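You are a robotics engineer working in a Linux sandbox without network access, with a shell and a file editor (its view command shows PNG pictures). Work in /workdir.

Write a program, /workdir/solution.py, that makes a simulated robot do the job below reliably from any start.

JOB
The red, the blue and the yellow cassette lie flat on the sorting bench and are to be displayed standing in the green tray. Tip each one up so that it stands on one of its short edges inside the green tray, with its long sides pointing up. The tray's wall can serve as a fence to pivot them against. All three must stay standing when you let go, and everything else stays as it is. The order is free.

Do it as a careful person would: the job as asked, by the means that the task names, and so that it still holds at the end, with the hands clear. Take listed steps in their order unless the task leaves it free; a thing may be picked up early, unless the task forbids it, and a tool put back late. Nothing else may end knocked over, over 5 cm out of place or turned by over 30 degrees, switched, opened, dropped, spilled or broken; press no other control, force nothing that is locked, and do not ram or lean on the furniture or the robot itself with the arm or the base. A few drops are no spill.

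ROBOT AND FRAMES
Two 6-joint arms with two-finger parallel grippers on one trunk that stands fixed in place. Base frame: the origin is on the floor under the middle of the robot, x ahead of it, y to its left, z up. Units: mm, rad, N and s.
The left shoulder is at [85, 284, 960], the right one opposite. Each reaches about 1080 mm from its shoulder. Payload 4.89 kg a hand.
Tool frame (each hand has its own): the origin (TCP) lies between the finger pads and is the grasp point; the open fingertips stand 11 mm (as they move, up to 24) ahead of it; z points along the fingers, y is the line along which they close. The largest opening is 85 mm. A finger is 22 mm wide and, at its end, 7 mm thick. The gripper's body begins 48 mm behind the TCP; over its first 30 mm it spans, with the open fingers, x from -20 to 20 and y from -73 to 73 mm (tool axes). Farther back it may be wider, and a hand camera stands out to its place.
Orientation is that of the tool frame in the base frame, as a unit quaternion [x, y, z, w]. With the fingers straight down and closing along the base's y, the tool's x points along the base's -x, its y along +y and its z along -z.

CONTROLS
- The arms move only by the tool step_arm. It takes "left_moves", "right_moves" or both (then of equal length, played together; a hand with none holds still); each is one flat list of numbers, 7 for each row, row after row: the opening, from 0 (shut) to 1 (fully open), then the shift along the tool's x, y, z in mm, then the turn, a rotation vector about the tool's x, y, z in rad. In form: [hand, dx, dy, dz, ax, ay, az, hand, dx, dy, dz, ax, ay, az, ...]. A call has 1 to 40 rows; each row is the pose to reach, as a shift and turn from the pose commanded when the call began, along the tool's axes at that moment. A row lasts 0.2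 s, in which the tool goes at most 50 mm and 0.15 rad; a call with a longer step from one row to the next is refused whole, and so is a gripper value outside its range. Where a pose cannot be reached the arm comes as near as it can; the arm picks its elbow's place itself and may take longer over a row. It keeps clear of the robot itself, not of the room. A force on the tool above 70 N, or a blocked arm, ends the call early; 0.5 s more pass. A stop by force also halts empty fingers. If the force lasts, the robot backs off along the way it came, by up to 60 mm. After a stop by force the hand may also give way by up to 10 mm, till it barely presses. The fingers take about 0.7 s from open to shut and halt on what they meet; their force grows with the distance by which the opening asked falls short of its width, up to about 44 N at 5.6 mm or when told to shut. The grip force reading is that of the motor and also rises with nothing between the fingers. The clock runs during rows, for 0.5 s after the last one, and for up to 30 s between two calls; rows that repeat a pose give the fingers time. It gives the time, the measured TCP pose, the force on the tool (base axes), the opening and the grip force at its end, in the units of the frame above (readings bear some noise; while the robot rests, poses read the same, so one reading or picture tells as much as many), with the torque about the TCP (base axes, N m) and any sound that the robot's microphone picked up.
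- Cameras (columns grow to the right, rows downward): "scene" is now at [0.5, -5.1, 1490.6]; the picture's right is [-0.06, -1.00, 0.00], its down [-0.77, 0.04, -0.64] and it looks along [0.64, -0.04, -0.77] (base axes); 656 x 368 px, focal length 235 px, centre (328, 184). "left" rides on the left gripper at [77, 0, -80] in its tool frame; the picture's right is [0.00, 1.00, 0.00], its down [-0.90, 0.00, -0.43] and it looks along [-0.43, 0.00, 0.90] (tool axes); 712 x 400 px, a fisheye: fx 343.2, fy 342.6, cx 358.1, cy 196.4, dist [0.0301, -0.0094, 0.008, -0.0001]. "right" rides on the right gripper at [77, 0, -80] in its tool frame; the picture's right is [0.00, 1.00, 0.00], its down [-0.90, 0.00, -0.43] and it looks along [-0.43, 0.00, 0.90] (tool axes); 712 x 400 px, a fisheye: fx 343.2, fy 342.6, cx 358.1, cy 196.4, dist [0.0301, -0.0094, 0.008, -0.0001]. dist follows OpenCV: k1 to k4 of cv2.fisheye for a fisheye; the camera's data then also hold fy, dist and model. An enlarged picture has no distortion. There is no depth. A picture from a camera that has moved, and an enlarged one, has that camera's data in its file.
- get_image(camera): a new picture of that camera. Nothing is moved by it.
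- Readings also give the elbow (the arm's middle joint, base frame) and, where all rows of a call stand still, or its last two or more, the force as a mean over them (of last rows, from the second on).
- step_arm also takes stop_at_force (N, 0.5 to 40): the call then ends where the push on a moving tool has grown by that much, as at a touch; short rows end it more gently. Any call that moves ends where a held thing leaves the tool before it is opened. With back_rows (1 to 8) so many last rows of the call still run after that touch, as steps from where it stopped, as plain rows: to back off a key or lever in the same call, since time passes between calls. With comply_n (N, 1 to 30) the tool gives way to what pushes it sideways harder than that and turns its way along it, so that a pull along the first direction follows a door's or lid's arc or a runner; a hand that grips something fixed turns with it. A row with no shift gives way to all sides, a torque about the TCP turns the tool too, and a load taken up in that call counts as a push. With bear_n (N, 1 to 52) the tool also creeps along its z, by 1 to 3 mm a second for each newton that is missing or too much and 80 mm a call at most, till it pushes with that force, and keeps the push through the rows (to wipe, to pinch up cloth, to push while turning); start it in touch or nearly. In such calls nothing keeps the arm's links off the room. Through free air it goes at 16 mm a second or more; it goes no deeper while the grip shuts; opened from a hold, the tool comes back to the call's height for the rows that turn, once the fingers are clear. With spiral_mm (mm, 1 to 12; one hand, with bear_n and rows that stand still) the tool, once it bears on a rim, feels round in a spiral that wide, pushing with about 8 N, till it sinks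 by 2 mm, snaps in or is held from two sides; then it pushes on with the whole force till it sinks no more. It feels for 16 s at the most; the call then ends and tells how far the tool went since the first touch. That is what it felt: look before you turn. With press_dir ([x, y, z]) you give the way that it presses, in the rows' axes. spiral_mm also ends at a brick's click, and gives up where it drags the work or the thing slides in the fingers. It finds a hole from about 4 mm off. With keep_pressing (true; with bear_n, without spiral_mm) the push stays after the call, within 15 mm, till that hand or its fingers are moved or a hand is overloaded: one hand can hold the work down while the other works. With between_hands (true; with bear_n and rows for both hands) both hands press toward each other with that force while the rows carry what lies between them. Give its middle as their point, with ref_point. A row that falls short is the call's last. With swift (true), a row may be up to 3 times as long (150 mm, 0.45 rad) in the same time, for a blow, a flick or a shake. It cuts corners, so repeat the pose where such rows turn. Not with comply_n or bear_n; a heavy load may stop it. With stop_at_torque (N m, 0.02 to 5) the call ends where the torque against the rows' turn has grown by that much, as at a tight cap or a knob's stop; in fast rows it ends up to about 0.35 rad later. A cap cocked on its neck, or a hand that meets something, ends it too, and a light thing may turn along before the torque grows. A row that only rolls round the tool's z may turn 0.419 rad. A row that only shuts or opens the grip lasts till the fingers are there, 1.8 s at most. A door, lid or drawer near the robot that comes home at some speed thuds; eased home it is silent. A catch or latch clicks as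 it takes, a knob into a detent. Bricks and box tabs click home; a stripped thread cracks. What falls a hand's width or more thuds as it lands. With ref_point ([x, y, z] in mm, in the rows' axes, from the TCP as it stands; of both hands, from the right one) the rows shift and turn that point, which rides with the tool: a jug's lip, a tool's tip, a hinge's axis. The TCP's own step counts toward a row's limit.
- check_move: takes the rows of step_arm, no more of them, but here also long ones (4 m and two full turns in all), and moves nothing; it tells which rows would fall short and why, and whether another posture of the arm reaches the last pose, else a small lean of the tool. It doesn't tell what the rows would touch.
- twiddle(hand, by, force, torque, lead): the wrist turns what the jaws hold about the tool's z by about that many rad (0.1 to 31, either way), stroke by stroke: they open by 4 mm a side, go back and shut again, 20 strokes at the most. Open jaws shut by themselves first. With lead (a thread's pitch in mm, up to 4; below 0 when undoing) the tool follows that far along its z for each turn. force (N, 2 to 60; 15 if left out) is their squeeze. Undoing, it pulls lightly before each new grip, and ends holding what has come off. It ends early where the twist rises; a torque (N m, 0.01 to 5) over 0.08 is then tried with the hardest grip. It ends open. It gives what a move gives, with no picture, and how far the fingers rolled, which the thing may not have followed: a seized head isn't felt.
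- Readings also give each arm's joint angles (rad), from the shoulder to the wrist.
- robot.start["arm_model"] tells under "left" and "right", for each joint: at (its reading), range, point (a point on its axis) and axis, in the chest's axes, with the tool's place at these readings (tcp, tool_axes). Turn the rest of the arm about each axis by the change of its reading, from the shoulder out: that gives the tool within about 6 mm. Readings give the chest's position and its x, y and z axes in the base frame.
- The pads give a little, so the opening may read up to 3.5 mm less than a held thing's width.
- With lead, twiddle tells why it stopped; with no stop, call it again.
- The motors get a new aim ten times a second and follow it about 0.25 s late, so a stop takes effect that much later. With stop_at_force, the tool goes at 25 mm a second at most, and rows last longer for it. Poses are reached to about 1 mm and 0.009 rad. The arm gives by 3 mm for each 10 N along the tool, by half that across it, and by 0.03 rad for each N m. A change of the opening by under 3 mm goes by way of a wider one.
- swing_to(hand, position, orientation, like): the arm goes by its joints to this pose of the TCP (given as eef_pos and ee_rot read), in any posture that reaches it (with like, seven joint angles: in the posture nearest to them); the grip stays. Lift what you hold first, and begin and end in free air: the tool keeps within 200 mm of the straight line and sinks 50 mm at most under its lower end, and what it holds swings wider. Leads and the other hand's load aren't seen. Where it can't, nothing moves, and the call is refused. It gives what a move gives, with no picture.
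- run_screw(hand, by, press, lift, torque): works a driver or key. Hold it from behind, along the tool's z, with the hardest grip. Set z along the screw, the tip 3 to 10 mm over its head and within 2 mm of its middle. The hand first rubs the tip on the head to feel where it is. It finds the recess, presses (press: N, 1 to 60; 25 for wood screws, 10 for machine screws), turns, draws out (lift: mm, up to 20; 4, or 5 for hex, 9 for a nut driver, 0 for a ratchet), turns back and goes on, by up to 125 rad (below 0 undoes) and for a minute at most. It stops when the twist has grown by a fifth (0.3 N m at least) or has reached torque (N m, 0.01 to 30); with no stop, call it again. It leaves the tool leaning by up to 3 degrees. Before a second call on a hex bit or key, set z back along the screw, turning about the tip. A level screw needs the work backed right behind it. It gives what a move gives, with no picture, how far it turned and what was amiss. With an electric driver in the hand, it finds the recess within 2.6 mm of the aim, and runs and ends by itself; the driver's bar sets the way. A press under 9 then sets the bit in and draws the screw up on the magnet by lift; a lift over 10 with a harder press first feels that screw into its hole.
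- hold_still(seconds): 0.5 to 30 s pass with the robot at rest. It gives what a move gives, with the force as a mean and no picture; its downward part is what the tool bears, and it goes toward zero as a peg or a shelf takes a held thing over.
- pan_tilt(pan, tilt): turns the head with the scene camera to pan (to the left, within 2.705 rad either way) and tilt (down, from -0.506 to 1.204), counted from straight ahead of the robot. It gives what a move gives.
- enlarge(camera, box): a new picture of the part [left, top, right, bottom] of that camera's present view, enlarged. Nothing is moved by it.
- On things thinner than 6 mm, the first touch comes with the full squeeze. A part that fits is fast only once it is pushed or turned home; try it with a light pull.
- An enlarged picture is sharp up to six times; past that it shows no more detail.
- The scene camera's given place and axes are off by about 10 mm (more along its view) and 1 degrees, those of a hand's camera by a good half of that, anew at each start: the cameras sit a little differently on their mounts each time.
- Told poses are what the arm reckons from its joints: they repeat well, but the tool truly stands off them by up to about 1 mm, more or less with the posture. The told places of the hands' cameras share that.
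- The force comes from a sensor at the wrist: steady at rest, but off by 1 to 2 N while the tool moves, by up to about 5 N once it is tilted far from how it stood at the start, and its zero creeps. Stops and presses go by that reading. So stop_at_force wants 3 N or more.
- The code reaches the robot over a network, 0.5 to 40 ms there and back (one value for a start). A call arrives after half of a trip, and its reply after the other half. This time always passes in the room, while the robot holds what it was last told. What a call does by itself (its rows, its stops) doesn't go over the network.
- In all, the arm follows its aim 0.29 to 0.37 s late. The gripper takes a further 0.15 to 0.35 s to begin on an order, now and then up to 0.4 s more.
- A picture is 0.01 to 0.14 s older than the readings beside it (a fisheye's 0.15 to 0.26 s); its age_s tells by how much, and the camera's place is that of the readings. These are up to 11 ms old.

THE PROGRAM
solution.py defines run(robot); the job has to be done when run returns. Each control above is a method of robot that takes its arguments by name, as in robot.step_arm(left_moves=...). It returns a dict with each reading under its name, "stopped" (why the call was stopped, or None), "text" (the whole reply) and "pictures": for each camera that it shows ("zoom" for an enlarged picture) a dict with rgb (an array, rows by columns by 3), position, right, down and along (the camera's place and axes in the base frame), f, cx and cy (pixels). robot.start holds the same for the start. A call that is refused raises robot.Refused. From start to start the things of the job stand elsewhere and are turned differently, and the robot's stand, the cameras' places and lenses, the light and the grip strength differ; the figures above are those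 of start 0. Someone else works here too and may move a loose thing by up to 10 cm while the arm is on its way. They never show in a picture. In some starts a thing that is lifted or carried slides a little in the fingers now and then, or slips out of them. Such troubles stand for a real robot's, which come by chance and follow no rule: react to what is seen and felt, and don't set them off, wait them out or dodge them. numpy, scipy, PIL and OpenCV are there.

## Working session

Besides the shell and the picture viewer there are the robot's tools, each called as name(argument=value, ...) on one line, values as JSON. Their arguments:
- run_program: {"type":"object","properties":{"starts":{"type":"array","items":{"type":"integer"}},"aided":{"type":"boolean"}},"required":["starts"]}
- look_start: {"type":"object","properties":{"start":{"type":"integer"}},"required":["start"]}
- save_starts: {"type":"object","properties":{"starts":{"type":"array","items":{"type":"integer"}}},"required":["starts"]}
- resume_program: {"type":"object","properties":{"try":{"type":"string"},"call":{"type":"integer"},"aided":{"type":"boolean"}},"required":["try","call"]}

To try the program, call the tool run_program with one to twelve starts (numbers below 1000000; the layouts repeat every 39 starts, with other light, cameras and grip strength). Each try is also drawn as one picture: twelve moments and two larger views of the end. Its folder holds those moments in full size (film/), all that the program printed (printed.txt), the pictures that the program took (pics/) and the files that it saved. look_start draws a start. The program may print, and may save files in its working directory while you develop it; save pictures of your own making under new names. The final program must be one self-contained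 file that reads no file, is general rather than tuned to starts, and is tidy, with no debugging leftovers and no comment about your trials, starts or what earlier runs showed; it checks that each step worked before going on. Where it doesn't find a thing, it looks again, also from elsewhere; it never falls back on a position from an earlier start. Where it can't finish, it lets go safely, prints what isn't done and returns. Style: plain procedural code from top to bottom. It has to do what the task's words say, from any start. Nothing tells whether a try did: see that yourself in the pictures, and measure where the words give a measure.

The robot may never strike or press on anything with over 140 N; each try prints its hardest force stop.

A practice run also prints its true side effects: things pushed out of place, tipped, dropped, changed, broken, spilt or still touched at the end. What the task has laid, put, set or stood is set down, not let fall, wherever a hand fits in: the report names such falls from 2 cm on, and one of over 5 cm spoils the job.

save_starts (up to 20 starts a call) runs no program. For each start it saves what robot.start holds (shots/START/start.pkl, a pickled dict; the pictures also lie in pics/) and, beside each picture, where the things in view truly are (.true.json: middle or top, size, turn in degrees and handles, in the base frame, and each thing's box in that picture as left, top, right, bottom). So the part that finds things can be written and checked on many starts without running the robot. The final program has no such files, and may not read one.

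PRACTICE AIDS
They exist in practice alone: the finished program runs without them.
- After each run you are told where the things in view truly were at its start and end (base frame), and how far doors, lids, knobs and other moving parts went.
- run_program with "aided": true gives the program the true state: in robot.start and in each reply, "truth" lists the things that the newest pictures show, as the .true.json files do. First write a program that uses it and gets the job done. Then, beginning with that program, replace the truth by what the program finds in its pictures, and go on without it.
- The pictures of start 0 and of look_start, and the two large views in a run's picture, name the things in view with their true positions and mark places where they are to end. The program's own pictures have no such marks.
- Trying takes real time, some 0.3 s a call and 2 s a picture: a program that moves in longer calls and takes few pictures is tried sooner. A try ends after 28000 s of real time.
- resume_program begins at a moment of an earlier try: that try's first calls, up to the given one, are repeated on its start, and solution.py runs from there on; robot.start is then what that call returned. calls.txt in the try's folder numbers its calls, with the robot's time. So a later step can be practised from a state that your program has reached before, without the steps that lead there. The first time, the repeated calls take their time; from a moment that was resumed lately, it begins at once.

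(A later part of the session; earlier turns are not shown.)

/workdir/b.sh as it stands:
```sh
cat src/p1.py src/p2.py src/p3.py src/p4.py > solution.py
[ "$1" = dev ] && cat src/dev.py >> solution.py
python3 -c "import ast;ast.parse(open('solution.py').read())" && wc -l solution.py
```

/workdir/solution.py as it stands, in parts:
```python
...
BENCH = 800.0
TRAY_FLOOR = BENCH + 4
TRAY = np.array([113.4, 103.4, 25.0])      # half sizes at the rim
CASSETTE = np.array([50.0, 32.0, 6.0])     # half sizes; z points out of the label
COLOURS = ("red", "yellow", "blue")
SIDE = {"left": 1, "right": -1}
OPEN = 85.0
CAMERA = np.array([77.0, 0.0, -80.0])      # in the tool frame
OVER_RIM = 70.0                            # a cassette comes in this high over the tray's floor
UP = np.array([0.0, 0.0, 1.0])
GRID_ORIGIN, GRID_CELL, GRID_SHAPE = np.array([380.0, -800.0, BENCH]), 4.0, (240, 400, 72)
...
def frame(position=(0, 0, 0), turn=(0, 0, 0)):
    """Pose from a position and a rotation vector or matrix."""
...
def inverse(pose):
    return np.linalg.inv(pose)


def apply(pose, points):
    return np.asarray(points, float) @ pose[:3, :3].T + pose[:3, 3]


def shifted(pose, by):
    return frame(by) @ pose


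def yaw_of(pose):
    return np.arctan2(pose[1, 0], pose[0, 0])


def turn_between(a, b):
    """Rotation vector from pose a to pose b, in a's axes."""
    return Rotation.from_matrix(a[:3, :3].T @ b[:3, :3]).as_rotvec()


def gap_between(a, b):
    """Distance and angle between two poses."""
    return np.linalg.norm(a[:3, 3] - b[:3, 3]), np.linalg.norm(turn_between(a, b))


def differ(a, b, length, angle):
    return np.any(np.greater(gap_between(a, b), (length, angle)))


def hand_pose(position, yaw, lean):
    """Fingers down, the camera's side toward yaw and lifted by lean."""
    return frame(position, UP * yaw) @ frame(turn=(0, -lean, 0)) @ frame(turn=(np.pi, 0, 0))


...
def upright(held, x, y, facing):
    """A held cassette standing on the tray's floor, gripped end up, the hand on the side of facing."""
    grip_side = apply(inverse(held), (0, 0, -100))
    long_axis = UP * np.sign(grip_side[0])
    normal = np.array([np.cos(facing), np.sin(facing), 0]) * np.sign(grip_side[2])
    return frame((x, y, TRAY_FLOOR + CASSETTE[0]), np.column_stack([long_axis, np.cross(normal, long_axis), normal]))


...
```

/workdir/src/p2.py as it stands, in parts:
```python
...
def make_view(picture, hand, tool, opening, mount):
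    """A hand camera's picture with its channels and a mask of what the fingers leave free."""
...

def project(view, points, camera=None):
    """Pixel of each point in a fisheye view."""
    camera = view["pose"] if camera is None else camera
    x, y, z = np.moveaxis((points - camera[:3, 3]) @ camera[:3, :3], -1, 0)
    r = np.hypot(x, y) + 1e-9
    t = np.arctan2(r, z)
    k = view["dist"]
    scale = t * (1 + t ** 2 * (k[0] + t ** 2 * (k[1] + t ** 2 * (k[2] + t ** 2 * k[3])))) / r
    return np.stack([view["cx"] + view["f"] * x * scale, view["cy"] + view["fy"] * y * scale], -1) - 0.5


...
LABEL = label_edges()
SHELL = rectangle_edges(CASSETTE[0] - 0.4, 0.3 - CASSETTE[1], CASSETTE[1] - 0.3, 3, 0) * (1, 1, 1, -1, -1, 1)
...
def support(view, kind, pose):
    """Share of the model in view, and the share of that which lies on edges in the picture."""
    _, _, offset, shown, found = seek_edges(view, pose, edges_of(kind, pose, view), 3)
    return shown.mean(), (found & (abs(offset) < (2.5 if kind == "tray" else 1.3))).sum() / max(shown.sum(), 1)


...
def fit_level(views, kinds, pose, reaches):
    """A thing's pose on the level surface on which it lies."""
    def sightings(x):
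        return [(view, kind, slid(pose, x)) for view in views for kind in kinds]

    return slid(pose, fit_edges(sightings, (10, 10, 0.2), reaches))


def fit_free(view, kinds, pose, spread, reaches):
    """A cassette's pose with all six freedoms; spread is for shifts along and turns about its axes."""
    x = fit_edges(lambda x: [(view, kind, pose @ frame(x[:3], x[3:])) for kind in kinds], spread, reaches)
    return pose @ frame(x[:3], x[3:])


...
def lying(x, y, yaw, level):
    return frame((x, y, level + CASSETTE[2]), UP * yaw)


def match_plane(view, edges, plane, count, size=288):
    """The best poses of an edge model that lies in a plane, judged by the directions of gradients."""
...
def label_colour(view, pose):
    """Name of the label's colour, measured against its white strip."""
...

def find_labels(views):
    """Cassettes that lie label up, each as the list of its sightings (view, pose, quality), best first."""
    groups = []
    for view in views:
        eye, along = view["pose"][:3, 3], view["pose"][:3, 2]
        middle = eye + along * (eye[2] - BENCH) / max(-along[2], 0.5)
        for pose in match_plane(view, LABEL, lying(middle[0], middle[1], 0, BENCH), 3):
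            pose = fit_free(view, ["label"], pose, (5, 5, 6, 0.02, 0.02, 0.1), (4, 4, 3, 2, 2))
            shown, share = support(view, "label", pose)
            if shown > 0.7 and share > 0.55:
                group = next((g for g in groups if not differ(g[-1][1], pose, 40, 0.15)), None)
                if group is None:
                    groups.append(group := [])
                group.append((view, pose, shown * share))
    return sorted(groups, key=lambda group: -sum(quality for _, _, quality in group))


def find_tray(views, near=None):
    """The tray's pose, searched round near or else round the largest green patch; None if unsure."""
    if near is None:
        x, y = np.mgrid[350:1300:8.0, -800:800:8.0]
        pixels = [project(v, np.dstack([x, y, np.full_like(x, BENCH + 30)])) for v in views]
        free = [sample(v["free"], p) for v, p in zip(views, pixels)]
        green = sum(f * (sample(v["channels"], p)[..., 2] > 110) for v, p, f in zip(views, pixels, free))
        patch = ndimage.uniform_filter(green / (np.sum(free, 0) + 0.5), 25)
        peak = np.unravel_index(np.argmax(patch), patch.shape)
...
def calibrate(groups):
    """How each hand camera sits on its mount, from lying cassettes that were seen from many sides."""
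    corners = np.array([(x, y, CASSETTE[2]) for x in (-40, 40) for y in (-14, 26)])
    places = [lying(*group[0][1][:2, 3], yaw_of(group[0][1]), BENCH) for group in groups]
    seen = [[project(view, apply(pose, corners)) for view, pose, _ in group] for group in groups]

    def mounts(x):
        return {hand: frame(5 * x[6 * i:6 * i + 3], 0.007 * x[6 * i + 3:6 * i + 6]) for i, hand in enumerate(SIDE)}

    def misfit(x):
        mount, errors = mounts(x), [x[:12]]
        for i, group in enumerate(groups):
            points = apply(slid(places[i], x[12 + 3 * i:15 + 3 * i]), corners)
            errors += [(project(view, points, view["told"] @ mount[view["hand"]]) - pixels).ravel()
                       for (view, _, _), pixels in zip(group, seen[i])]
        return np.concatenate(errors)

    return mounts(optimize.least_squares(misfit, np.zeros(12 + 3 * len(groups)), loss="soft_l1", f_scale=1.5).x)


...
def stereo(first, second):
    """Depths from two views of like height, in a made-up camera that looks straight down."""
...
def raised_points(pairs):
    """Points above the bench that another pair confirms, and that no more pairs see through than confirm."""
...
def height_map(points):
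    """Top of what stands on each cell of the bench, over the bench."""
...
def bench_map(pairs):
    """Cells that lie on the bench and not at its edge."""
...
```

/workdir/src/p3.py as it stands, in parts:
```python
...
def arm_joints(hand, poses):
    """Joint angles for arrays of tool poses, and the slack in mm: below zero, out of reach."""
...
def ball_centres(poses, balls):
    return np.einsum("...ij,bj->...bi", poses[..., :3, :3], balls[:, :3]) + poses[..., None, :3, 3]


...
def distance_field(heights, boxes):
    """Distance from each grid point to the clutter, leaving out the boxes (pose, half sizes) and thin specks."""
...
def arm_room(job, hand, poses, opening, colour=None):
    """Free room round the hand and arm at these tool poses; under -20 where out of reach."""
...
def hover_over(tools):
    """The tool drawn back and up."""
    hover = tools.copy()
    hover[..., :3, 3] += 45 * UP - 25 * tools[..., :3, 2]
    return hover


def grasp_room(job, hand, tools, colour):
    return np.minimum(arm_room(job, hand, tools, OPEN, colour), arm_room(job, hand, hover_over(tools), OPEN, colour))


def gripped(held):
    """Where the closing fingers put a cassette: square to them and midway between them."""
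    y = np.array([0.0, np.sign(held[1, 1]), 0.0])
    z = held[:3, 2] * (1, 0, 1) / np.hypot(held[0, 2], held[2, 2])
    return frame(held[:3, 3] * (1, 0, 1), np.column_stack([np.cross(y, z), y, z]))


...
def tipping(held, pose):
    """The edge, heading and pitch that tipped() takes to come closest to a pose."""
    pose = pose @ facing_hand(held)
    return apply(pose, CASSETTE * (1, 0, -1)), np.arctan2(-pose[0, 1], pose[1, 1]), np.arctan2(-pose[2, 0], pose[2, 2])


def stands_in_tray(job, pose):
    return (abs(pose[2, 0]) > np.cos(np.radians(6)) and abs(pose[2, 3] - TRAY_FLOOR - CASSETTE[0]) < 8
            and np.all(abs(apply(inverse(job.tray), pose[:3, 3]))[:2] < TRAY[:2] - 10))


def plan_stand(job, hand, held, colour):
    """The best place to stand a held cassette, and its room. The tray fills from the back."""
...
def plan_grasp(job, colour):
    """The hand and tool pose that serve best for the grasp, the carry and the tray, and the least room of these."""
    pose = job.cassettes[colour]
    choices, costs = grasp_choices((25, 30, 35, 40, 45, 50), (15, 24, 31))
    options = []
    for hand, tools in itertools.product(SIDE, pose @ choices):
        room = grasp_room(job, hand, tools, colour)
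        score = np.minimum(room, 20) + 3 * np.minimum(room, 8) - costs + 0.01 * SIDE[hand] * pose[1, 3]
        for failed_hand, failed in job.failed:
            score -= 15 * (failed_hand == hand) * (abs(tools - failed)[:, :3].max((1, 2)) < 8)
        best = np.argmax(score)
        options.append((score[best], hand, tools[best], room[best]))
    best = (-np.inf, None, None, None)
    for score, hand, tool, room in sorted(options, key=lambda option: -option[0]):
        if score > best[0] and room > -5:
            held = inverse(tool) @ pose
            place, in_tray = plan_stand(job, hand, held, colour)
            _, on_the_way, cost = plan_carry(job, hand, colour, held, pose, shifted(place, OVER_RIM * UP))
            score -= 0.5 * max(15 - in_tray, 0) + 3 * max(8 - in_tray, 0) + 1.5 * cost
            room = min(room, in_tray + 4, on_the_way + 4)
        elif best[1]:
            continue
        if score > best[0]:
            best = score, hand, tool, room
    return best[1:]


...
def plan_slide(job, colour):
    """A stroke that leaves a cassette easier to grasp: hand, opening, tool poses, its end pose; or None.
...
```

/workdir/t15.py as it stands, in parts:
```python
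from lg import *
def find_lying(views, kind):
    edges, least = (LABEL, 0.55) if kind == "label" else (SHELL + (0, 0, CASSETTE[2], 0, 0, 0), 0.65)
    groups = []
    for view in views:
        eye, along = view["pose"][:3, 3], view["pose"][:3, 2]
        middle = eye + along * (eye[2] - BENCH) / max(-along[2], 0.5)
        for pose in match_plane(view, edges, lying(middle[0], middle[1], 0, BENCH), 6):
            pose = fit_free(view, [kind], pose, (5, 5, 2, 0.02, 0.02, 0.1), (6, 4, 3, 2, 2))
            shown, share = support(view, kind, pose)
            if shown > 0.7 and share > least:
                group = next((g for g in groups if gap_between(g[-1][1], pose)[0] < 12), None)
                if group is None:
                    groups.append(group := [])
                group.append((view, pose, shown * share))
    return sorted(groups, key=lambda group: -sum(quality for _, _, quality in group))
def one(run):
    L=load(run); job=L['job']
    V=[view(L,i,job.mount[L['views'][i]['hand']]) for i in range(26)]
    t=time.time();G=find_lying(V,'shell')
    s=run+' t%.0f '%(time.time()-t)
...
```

```bash
cd /workdir; python3 - <<'E'
p=open('src/p2.py').read()
a=p.index("def find_labels"); b=p.index("def find_tray")
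p=p[:a]+'''def find_lying(views, kind):
    """Lying cassettes, by "label" or by "shell", each as the list of its sightings (view, pose), surest first."""
    edges, least = (LABEL, 0.55) if kind == "label" else (SHELL + (0, 0, CASSETTE[2], 0, 0, 0), 0.7)
    groups = []
    for view in views:
        eye, along = view["pose"][:3, 3], view["pose"][:3, 2]
        middle = eye + along * (eye[2] - BENCH) / max(-along[2], 0.5)
        for pose in match_plane(view, edges, lying(middle[0], middle[1], 0, BENCH), 4):
            pose = fit_free(view, [kind], pose, (5, 5, 6, 0.02, 0.02, 0.1), (4, 4, 3, 2, 2))
            shown, share = support(view, kind, pose)
            if shown > 0.7 and share > least:
                group = next((g for g in groups if gap_between(g[-1][1], pose)[0] < 30), None)
                if group is None:
                    groups.append(group := [])
                group.append((view, pose))
    return sorted(groups, key=len, reverse=True)


'''+p[b:]
p=p.replace("for view, pose, _ in group] for group in groups]","for view, pose in group] for group in groups]")
p=p.replace("for (view, _, _), pixels in zip","for (view, _), pixels in zip")
p=p.replace('''def project(view, points, camera=None):
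    """Pixel of each point in a fisheye view."""''','''def project(view, points, camera=None):
    """Pixel of each point in a fisheye view, whose camera may be given another pose."""''')
open('src/p2.py','w').write(p)
p=open('src/p3.py').read()
p=p.replace("""    return (abs(pose[2, 0]) > np.cos(np.radians(6)) and abs(pose[2, 3] - TRAY_FLOOR - CASSETTE[0]) < 8
            and np.all(abs(apply(inverse(job.tray), pose[:3, 3]))[:2] < TRAY[:2] - 10))""",
"""    return abs(pose[2, 0]) > np.cos(0.2) and abs(pose[2, 3] - TRAY_FLOOR - CASSETTE[0]) < 12 and in_tray(job, pose)""")
p=p.replace("def stands_in_tray(job, pose):",'''def in_tray(job, pose):
    return np.all(abs(apply(inverse(job.tray), pose[:3, 3]))[:2] < TRAY[:2] - 5)


def stands_in_tray(job, pose):''')
p=p.replace("place, in_tray = plan_stand","place, at_place = plan_stand").replace("max(15 - in_tray, 0) + 3 * max(8 - in_tray, 0)","max(15 - at_place, 0) + 3 * max(8 - at_place, 0)").replace("in_tray + 4","at_place + 4")
open('src/p3.py','w').write(p)
E
cat > src/p4.py <<'E'


# ---------------------------------------------------------------- moves

def tool_pose(job, hand):
    return frame(job.reading[hand + "_eef_pos"], Rotation.from_quat(job.reading[hand + "_ee_rot"]).as_matrix())


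def spaced(poses, step):
    """Poses on the way through these, after the first, at most step mm apart."""
    poses = np.array(poses)
    gaps = [max(np.divide(gap_between(a, b), (step, min(0.13, step / 100)))) + 1e-6 for a, b in zip(poses, poses[1:])]
    marks = np.cumsum([0, *gaps])
    at = np.linspace(0, marks[-1], int(marks[-1]) + 2)[1:]
    turns = Slerp(marks, Rotation.from_matrix(poses[:, :3, :3]))(at).as_matrix()
    positions = np.column_stack([np.interp(at, marks, poses[:, axis, 3]) for axis in range(3)])
    return [frame(position, turn) for position, turn in zip(positions, turns)]


def follow(job, hand, poses, step=40, **guard):
    """Move the tool through poses, step mm a row. False if it was stopped or fell short."""
    while len(poses):
        start = tool_pose(job, hand)
        poses = spaced([start, *poses], step)
        now, poses = poses[:23], poses[23:]
        rows = [(job.opening[hand] / OPEN, *apply(inverse(start), pose[:3, 3]), *turn_between(start, pose))
                for pose in now + now[-1:]]
        job.reading = job.robot.step_arm(**{hand + "_moves": np.ravel(rows).tolist()}, **guard)
        if job.reading["stopped"] or differ(tool_pose(job, hand), now[-1], 10, 0.08):
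            return False
    return True


def feel_toward(job, hand, goal, step):
    """Go straight and slowly toward goal. True if the hand met something on the way."""
    return not follow(job, hand, [goal], step, stop_at_force=4)


def set_grip(job, hand, opening):
    job.opening[hand] = opening
    job.reading = job.robot.step_arm(**{hand + "_moves": [opening / OPEN, 0, 0, 0, 0, 0, 0]})


def is_holding(job, hand):
    return abs(job.reading[hand + "_opening"] - 2 * CASSETTE[1]) < 4


def travel(job, hand, goal):
    """Take the empty hand to goal on a way that keeps clear, or else by feel. True if it got there."""
    path, room = plan_path(job, hand, goal)
    return follow(job, hand, [*path[1:-1], goal], **({"stop_at_force": 6} if room < 0 else {}))


def park(job, hand):
    goal = hand_pose((480, 520 * SIDE[hand], 1130), np.pi, 0)
    job.opening[hand] = OPEN
    return gap_between(tool_pose(job, hand), goal)[0] < 10 or travel(job, hand, goal)


def take_turn(job, hand):
    """Make this the working hand, with the other one out of the way."""
    job.hand = hand
    return all(park(job, other) for other in SIDE if other != hand)


# ---------------------------------------------------------------- looking

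def look(job, hand):
    picture = job.robot.get_image(camera=hand)["pictures"][hand]
    return make_view(picture, hand, tool_pose(job, hand), job.reading[hand + "_opening"], job.mount[hand])


def cassette_boxes(job, without=None):
    return [(pose, CASSETTE + 2) for colour, pose in job.cassettes.items() if colour != without]


def view_of(job, view, colour):
    """The view, with the tray's walls and the other cassettes known to hide what is behind them."""
    walls = [(job.tray @ frame(side * (TRAY - 3) * across), np.where(across, 4, TRAY + 1))
             for across in np.eye(3)[:2] for side in (-1, 1)]
    return dict(view, screens=walls + cassette_boxes(job, colour))


def settled(job, pose):
    """A seen cassette's pose, put level on the bench or the tray's floor if it is close to that."""
    level = TRAY_FLOOR if in_tray(job, pose) else BENCH
    if pose[2, 2] > np.cos(0.07) and pose[2, 3] < level + CASSETTE[2] + 9:
        return lying(pose[0, 3], pose[1, 3], yaw_of(pose), level)
    return pose


def refind(view, guess, spread=(5, 5, 3, 0.03, 0.03, 0.1)):
    """A cassette's pose close to a guess, and how well its label or its outline shows there: 1 and over is sure."""
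    if apply(inverse(guess), view["pose"][:3, 3])[2] < 0:
        guess = guess @ frame(turn=(np.pi, 0, 0))
    pose = fit_free(view, ["label", "shell"], guess, spread, (10, 7, 5, 3, 2, 2))
    (shown, label), (_, shell) = (support(view, kind, pose) for kind in ("label", "shell"))
    return pose, max(label / 0.5, shell / 0.7) * min(shown / 0.45, 1)


def best_sighting(job, group):
    return settled(job, max((refind(view, pose) for view, pose in group), key=lambda fit: fit[1])[0])


def survey_views(job):
    """Rows of pictures over the whole bench; each survey takes them from other places."""
    rows, aside = [], (0, 48, -24)[job.surveys % 3]
    for hand, s in SIDE.items():
        near = [hand_pose((660 + 35 * (-1) ** k, s * (500 - 95 * k + aside), 1090), np.pi, 0.14) for k in range(6)]
        far = [hand_pose((880 + 35 * (-1) ** k, s * (30 + 95 * k + aside), 1070), s * (0.09 * k - 0.55), 0.66)
               for k in range(7)]
        job.opening[hand] = OPEN
        if take_turn(job, hand):
            rows += [[look(job, hand) for pose in stations if travel(job, hand, pose)] for stations in (near, far)]
    job.surveys += 1
    return rows


def survey(job):
    """Look over the whole bench for the tray, the cassettes and the clutter."""
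    rows = survey_views(job)
    views = [view for row in rows for view in row]
    labels = {}
    for group in find_lying(views, "label"):
        names = [label_colour(view, pose) for view, pose in group]
        labels.setdefault(max(COLOURS, key=names.count), group)
    if len(labels) > job.calibrated_on:
        job.mount, job.calibrated_on = calibrate(list(labels.values())), len(labels)
        for view in views:
            view["pose"] = view["told"] @ job.mount[view["hand"]]
    tray = find_tray(views)
    if tray is None:
        return
    job.tray = tray
    standing = [colour for colour in COLOURS if colour not in unfinished(job) and colour not in labels]
    job.cassettes = {colour: job.cassettes[colour] for colour in standing}
    job.cassettes.update({colour: best_sighting(job, group) for colour, group in labels.items()})
    if missing(job):
        for group in find_lying([view_of(job, view, None) for view in views], "shell"):
            if len(group) > 1 and missing(job) and is_free(job, group[0][1]):
                job.cassettes[missing(job)[0]] = best_sighting(job, group)
    pairs = [stereo(first, second) for row in rows for first, second in zip(row, row[1:])]
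    known = [(tray, TRAY), (tray, TRAY + (-20, -20, 70))] + [(pose, CASSETTE) for pose in job.cassettes.values()]
    job.field, job.bench = distance_field(height_map(raised_points(pairs)), known), bench_map(pairs)
    for colour in standing:
        sight(job, colour)


def is_free(job, pose, colour=None):
    """True unless a known cassette, other than this colour's, already is at the pose."""
    return all(gap_between(pose, other)[0] > 25 for other, _ in cassette_boxes(job, colour))


def find_near(job, view, colour):
    """A cassette's pose in about the plane in which it was last seen, or None."""
    view = view_of(job, view, colour)
    pose, surety = refind(view, job.cassettes[colour])
    if surety >= 1.2:
        return pose
    plane = job.cassettes[colour]
    if apply(inverse(plane), view["pose"][:3, 3])[2] < 0:
        plane = plane @ frame(turn=(np.pi, 0, 0))
    fits = [(pose, surety)] + [refind(view, guess) for edges in (LABEL, SHELL + (0, 0, CASSETTE[2], 0, 0, 0))
                               for guess in match_plane(view, edges, plane, 3, 144)]
    fits = [(pose, surety) for pose, surety in fits if surety >= 1 and is_free(job, pose, colour)]
    return max(fits, key=lambda fit: fit[1])[0] if fits else None


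def lookouts(job, hand, target):
    """Tool poses that show a cassette's face aslant, out of the glare: the nearest, then from other sides."""
    poses = np.array([hand_pose(target[:3, 3], yaw, lean) @ frame((12, 0, -237))
                      for yaw in np.radians(np.arange(0, 360, 15)) for lean in (0.9, -0.25, -0.6)])
    eyes = apply(inverse(target), ball_centres(poses, CAMERA[None])[:, 0])
    poses = poses[(arm_room(job, hand, poses, OPEN) > 25) & (abs(eyes[:, 2]) > 0.6 * np.linalg.norm(eyes, axis=1))]
    way = abs(arm_joints(hand, poses)[0] - arm_joints(hand, tool_pose(job, hand))[0]).sum(1)
    chosen = []
    for pose in poses[np.argsort(way)]:
        if all(np.linalg.norm(apply(pose, CAMERA) - apply(other, CAMERA)) > 150 for other in chosen):
            chosen.append(pose)
    return chosen[:3]


def sight(job, colour):
    """Find a cassette again, from here or else from elsewhere. Forget its place if it isn't seen."""
    hand = job.hand
    pose = find_near(job, look(job, hand), colour)
    for lookout in lookouts(job, hand, job.cassettes[colour]):
        if pose is None and travel(job, hand, lookout):
            pose = find_near(job, look(job, hand), colour)
    if pose is None:
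        del job.cassettes[colour]
        return False
    job.cassettes[colour] = settled(job, pose)
    return True


def held_pose(job, view, colour, held):
    """Where a cassette sits in the hand now; as before if the view doesn't show it there."""
    view, fits = view_of(job, view, colour), [(held, 1)]
    for along, pivot in itertools.product((0, 10, -10, 20, -20), np.radians((0, 12, -12, 24, -24))):
        guess = view["tool"] @ frame(turn=(0, pivot, 0)) @ held @ frame((along, 0, 0))
        pose, surety = refind(view, guess, (6, 2, 3, 0.02, 0.08, 0.03))
        pose = inverse(view["tool"]) @ pose
        if not differ(pose, gripped(pose), 6, 0.15):
            fits.append((gripped(pose), surety))
            if surety >= 1.2:
                break
    return max(fits, key=lambda fit: fit[1])[0]


def tray_moved(job, view):
    """Bring the tray's pose up to date. True if it has changed."""
    view = dict(view, screens=cassette_boxes(job))
    tray = fit_level([view], ["tray"], job.tray, (10, 6, 4, 3))
    if support(view, "tray", tray)[1] < 0.55:
        tray = find_tray([view], job.tray)
    if tray is None or not differ(tray, job.tray, 7, 0.06):
        return False
    job.tray = tray
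    return True


# ---------------------------------------------------------------- the steps

def approach(job, hand, colour, tool):
    """Hover over a tool pose planned on a cassette and look. The pose as seen from there, or None if it has moved."""
    before = job.cassettes[colour]
    if not (take_turn(job, hand) and travel(job, hand, hover_over(tool))):
        job.failed.append((hand, tool))
        return None
    if not sight(job, colour) or differ(before, job.cassettes[colour], 9, 0.1):
        return None
    if differ(tool_pose(job, hand), hover_over(tool), 8, 0.05) and not travel(job, hand, hover_over(tool)):
        return None
    return job.cassettes[colour] @ inverse(before) @ tool


def slide(job, colour, hand, opening, stroke, end):
    """Press the fingertips on a cassette and draw it over the bench."""
    job.opening[hand] = opening
    start = approach(job, hand, colour, stroke[0])
    if start is None:
        return
    if not feel_toward(job, hand, shifted(start, 8 * UP), 5) and feel_toward(job, hand, shifted(start, -7 * UP), 1.5):
        touch = tool_pose(job, hand)
        if abs(touch[2, 3] - start[2, 3]) < 5:
            follow(job, hand, [shifted(touch, -UP * (5 if opening > 50 else 3.5))])
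            sunk = UP * (tool_pose(job, hand)[2, 3] - start[2, 3])
            follow(job, hand, [shifted(pose, sunk) for pose in stroke[1:]], 5, stop_at_force=25)
            job.cassettes[colour] = end
    lifted = shifted(tool_pose(job, hand), 10 * UP)
    follow(job, hand, [lifted, hover_over(shifted(lifted, -5 * UP))], 10)
    sight(job, colour)


def pick(job, colour, hand, planned):
    """Close the fingers on a cassette where it lies. Its pose in the tool frame, or None."""
    job.opening[hand] = OPEN
    tool = approach(job, hand, colour, planned)
    if tool is None:
        return None
    hover = hover_over(tool)
    if follow(job, hand, [hover], 20) and not feel_toward(job, hand, shifted(tool, 0.3 * (hover - tool)[:3, 3]), 5):
        feel_toward(job, hand, tool, 2.5)
    reached = tool_pose(job, hand)
    if gap_between(reached, tool)[0] < 4.5:
        set_grip(job, hand, 0)
        if is_holding(job, hand):
            return gripped(inverse(reached) @ job.cassettes[colour])
        set_grip(job, hand, OPEN)
    job.failed.append((hand, planned))
    follow(job, hand, [hover], 10)
    return None


def bring(job, colour, hand, held):
    """Tip a held cassette up and carry it over a free place in the tray. That place, and its pose in the hand."""
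    for _ in range(4):
        place, room = plan_stand(job, hand, held, colour)
        way = plan_carry(job, hand, colour, held, tool_pose(job, hand) @ held, shifted(place, OVER_RIM * UP))[0]
        arrived = follow(job, hand, way)
        if not is_holding(job, hand):
            break
        view = look(job, hand)
        held = held_pose(job, view, colour, held)
        job.cassettes[colour] = view["tool"] @ held
        fits = grasp_room(job, hand, (place @ inverse(held))[None], colour)[0] > min(room, 10) - 4
        if not tray_moved(job, view) and arrived and fits:
            break
    return place, held


def set_down(job, colour, hand, held, place):
    """Lower a held cassette till it rests on the tray's floor, upright. It may shift in the fingers meanwhile."""
    for _ in range(5):
        tool = place @ inverse(held)
        above = max(job.cassettes[colour][2, 3] - place[2, 3], 14)
        follow(job, hand, [shifted(tool, above * UP), shifted(tool, 14 * UP)], 15)
        touched = is_holding(job, hand) and feel_toward(job, hand, shifted(tool, -15 * UP), 1.8)
        if not is_holding(job, hand):
            return
        view = look(job, hand)
        held = held_pose(job, view, colour, held)
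        job.cassettes[colour] = view["tool"] @ held
        if touched and abs(job.cassettes[colour][2, 0]) > np.cos(np.radians(2.5)):
            return


def stand(job, colour, hand, held):
    """Stand a held cassette in the tray, let go and see that it stays. A lost one has to be searched for."""
    place, held = bring(job, colour, hand, held)
    if is_holding(job, hand):
        set_down(job, colour, hand, held, place)
    kept = is_holding(job, hand)
    set_grip(job, hand, OPEN)
    if kept:
        follow(job, hand, [hover_over(tool_pose(job, hand))], 8)
        sight(job, colour)
    else:
        del job.cassettes[colour]


def missing(job):
    return [colour for colour in COLOURS if colour not in job.cassettes]


def unfinished(job):
    return [colour for colour in COLOURS if colour in missing(job) or not stands_in_tray(job, job.cassettes[colour])]


def work_on(job, colour):
    """Take the next step on a cassette: slide it to where there is room, or pick it up and stand it."""
    job.steps[colour] += 1
    hand, tool, room = plan_grasp(job, colour)
    stroke = plan_slide(job, colour) if room < (9 if job.steps[colour] <= 4 else 3) else None
    if stroke:
        slide(job, colour, *stroke)
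    elif room < -3:
        job.steps[colour] += 4
        del job.cassettes[colour]
    else:
        held = pick(job, colour, hand, tool)
        if held is not None:
            stand(job, colour, hand, held)


def next_colour(job):
    """One that lies in the tray, else the farthest; one that gives trouble waits. None if there is none to try."""
    colours = [colour for colour in unfinished(job) if colour in job.cassettes and job.steps[colour] < 15]
    return min(colours, default=None, key=lambda colour: (
        job.steps[colour] // 5, not in_tray(job, job.cassettes[colour]), -job.cassettes[colour][0, 3]))


def run(robot):
    job = SimpleNamespace(robot=robot, reading=robot.start, hand="left", opening=dict.fromkeys(SIDE, OPEN),
                          mount=dict.fromkeys(SIDE, frame()), calibrated_on=0, surveys=0, tray=frame(), cassettes={},
                          field=np.full(GRID_SHAPE, 300, np.float32), bench=None, failed=[],
                          steps=dict.fromkeys(COLOURS, 0))
    while True:
        if missing(job) and job.surveys < 8:
            survey(job)
        elif next_colour(job):
            work_on(job, next_colour(job))
        elif unfinished(job) or all([sight(job, colour) for colour in COLOURS]) and not unfinished(job):
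            break
    for hand in SIDE:
        park(job, hand)
    for colour in unfinished(job):
        print(f"Not done: the {colour} cassette does not stand in the tray.")
E
cat > src/dev.py <<'E'


# ---- dev logging
import pickle, time, traceback
np.set_printoptions(precision=1, suppress=True, linewidth=200)
_LOG = dict(views=[], jobs=[])
_N = [0]
_LINES = []
_EV = []
def _p(*a): _LINES.append(f"[{_N[0]}] " + " ".join(str(x) for x in a))
def _fmt(x):
    if isinstance(x, np.ndarray) and x.shape == (4, 4):
        return f"<{x[0,3]:.1f},{x[1,3]:.1f},{x[2,3]:.1f} yaw{np.degrees(yaw_of(x)):.0f} xz{np.degrees(np.arcsin(np.clip(x[2,0],-1,1))):.1f} zz{x[2,2]:.2f}>"
    if isinstance(x, np.ndarray): return f"arr{x.shape}"
    if isinstance(x, (tuple, list)): return "(" + ",".join(_fmt(y) for y in x[:6]) + ")"
    if isinstance(x, (float, np.floating)): return f"{x:.1f}"
    if isinstance(x, (SimpleNamespace, dict)): return ""
    return str(x)
def _wrap(name):
    f = globals()[name]
    def g(*a, **k):
        r = f(*a, **k)
        _p(name, *[_fmt(x) for x in a], "->", _fmt(r))
        if name == "slide": _EV.append("slide-" + a[1][0])
        if name == "pick": _EV.append(("pick-" if r is not None else "NOPICK-") + a[1][0])
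        if name == "sight" and not r: _EV.append("UNSEEN-" + a[1][0])
        if name == "tray_moved" and r: _EV.append("traymoved")
        if name == "set_down": _EV.append("set")
        if name == "held_pose" and r is a[3]: _EV.append("noheld")
        if name == "travel" and not r: _EV.append("TRAVELFAIL")
        if name in ("flatten", "push_over"): _EV.append(name)
        return r
    globals()[name] = g
for _n in "plan_grasp plan_slide find_near held_pose pick slide bring set_down sight tray_moved approach flatten push_over find_tilted".split():
    if _n in globals(): _wrap(_n)
_tr = travel
def travel(job, hand, goal):
    r = _tr(job, hand, goal)
    if not r: _EV.append("TRAVELFAIL"); _p("travel failed", hand, _fmt(goal), _fmt(tool_pose(job, hand)))
    return r
_look = look
def look(job, hand):
    v = _look(job, hand)
    _LOG["views"].append({k: x for k, x in v.items() if k not in ("channels", "free")} | dict(opening=job.reading[hand + "_opening"], truth=_LOG.get("truth"), call=_N[0]))
    if not _LOG.get("surveying"):
        _p(f"look #{len(_LOG['views']) - 1}", hand, _fmt(v["tool"]), job.reading[hand + "_opening"], [(t["name"][0], t["centre"], t["yaw"], t.get("tilt")) for t in _LOG.get("truth") or [] if t["name"] in ("cassette", "tray")])
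    return v
_pp = plan_path
def plan_path(job, hand, goal):
    r = _pp(job, hand, goal)
    if r[1] < 3: _p("   tight path", round(r[1], 1), _fmt(goal), "top", r[0][:, 2, 3].max().round())
    return r
_br = bring
def bring(job, colour, hand, held):
    global plan_carry
    keep = plan_carry
    def logged(*a):
        r = keep(*a)
        _p("   carry room %.1f cost %.1f" % r[1:], " ".join(f"{np.degrees(tipping(a[3], w @ a[3])[2]):.0f}/{tipping(a[3], w @ a[3])[0][2] - 800:.0f}" for w in r[0]))
        return r
    plan_carry = logged
    r = _br(job, colour, hand, held)
    plan_carry = keep
    return r
_svv = survey_views
def survey_views(job):
    _LOG["surveying"] = True
    _p("survey from view", len(_LOG["views"]))
    r = _svv(job)
    _LOG["surveying"] = False
    return r
_sv = survey
def survey(job):
    _sv(job)
    _EV.append("survey%d" % len(job.cassettes))
    _p("survey", {c: _fmt(p) for c, p in job.cassettes.items()}, _fmt(job.tray), [m[:3, 3] for m in job.mount.values()])
    _LOG["jobs"].append({k: (x.astype(np.float16) if k == "field" else pickle.loads(pickle.dumps(x))) for k, x in vars(job).items() if k not in ("robot", "reading")})
class _Robot:
    def __init__(s, r): s.r = r; s.start = r.start; s.Refused = r.Refused
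    def __getattr__(s, n):
        def call(**k):
            _N[0] += 1
            r = getattr(s.r, n)(**k)
            if n == "get_image": _LOG["truth"] = r.get("truth")
            if r.get("stopped"):
                h = "left" if "left_moves" in k else "right"
                _p(f"  stop t={r.get('time')}", r["stopped"], r[h + "_eef_pos"], r[h + "_contact_force"], r[h + "_opening"])
                if "left the tool" in r["stopped"]: _EV.append("DROP")
                elif "stop_at_force" not in k: _EV.append("STOP")
            if "sound" in r and r["sound"]: _p("  sound", r["sound"])
            return r
        return call
_run = run
def run(robot):
    try:
        _run(_Robot(robot))
    except Exception:
        print(traceback.format_exc())
    print(" ".join(_EV))
    open("log.txt", "w").write("\n".join(_LINES) + "\n")
    pickle.dump(_LOG, open("log.pkl", "wb"))
E
sh b.sh dev; python3 -m pyflakes solution.py 2>/dev/null | head; python3 -c "import solution"; df -h . | tail -1; du -sh runs
```

```text
1267 solution.py
/dev/vda        252G  3.1G   79G   4% /
1.6G	runs
```

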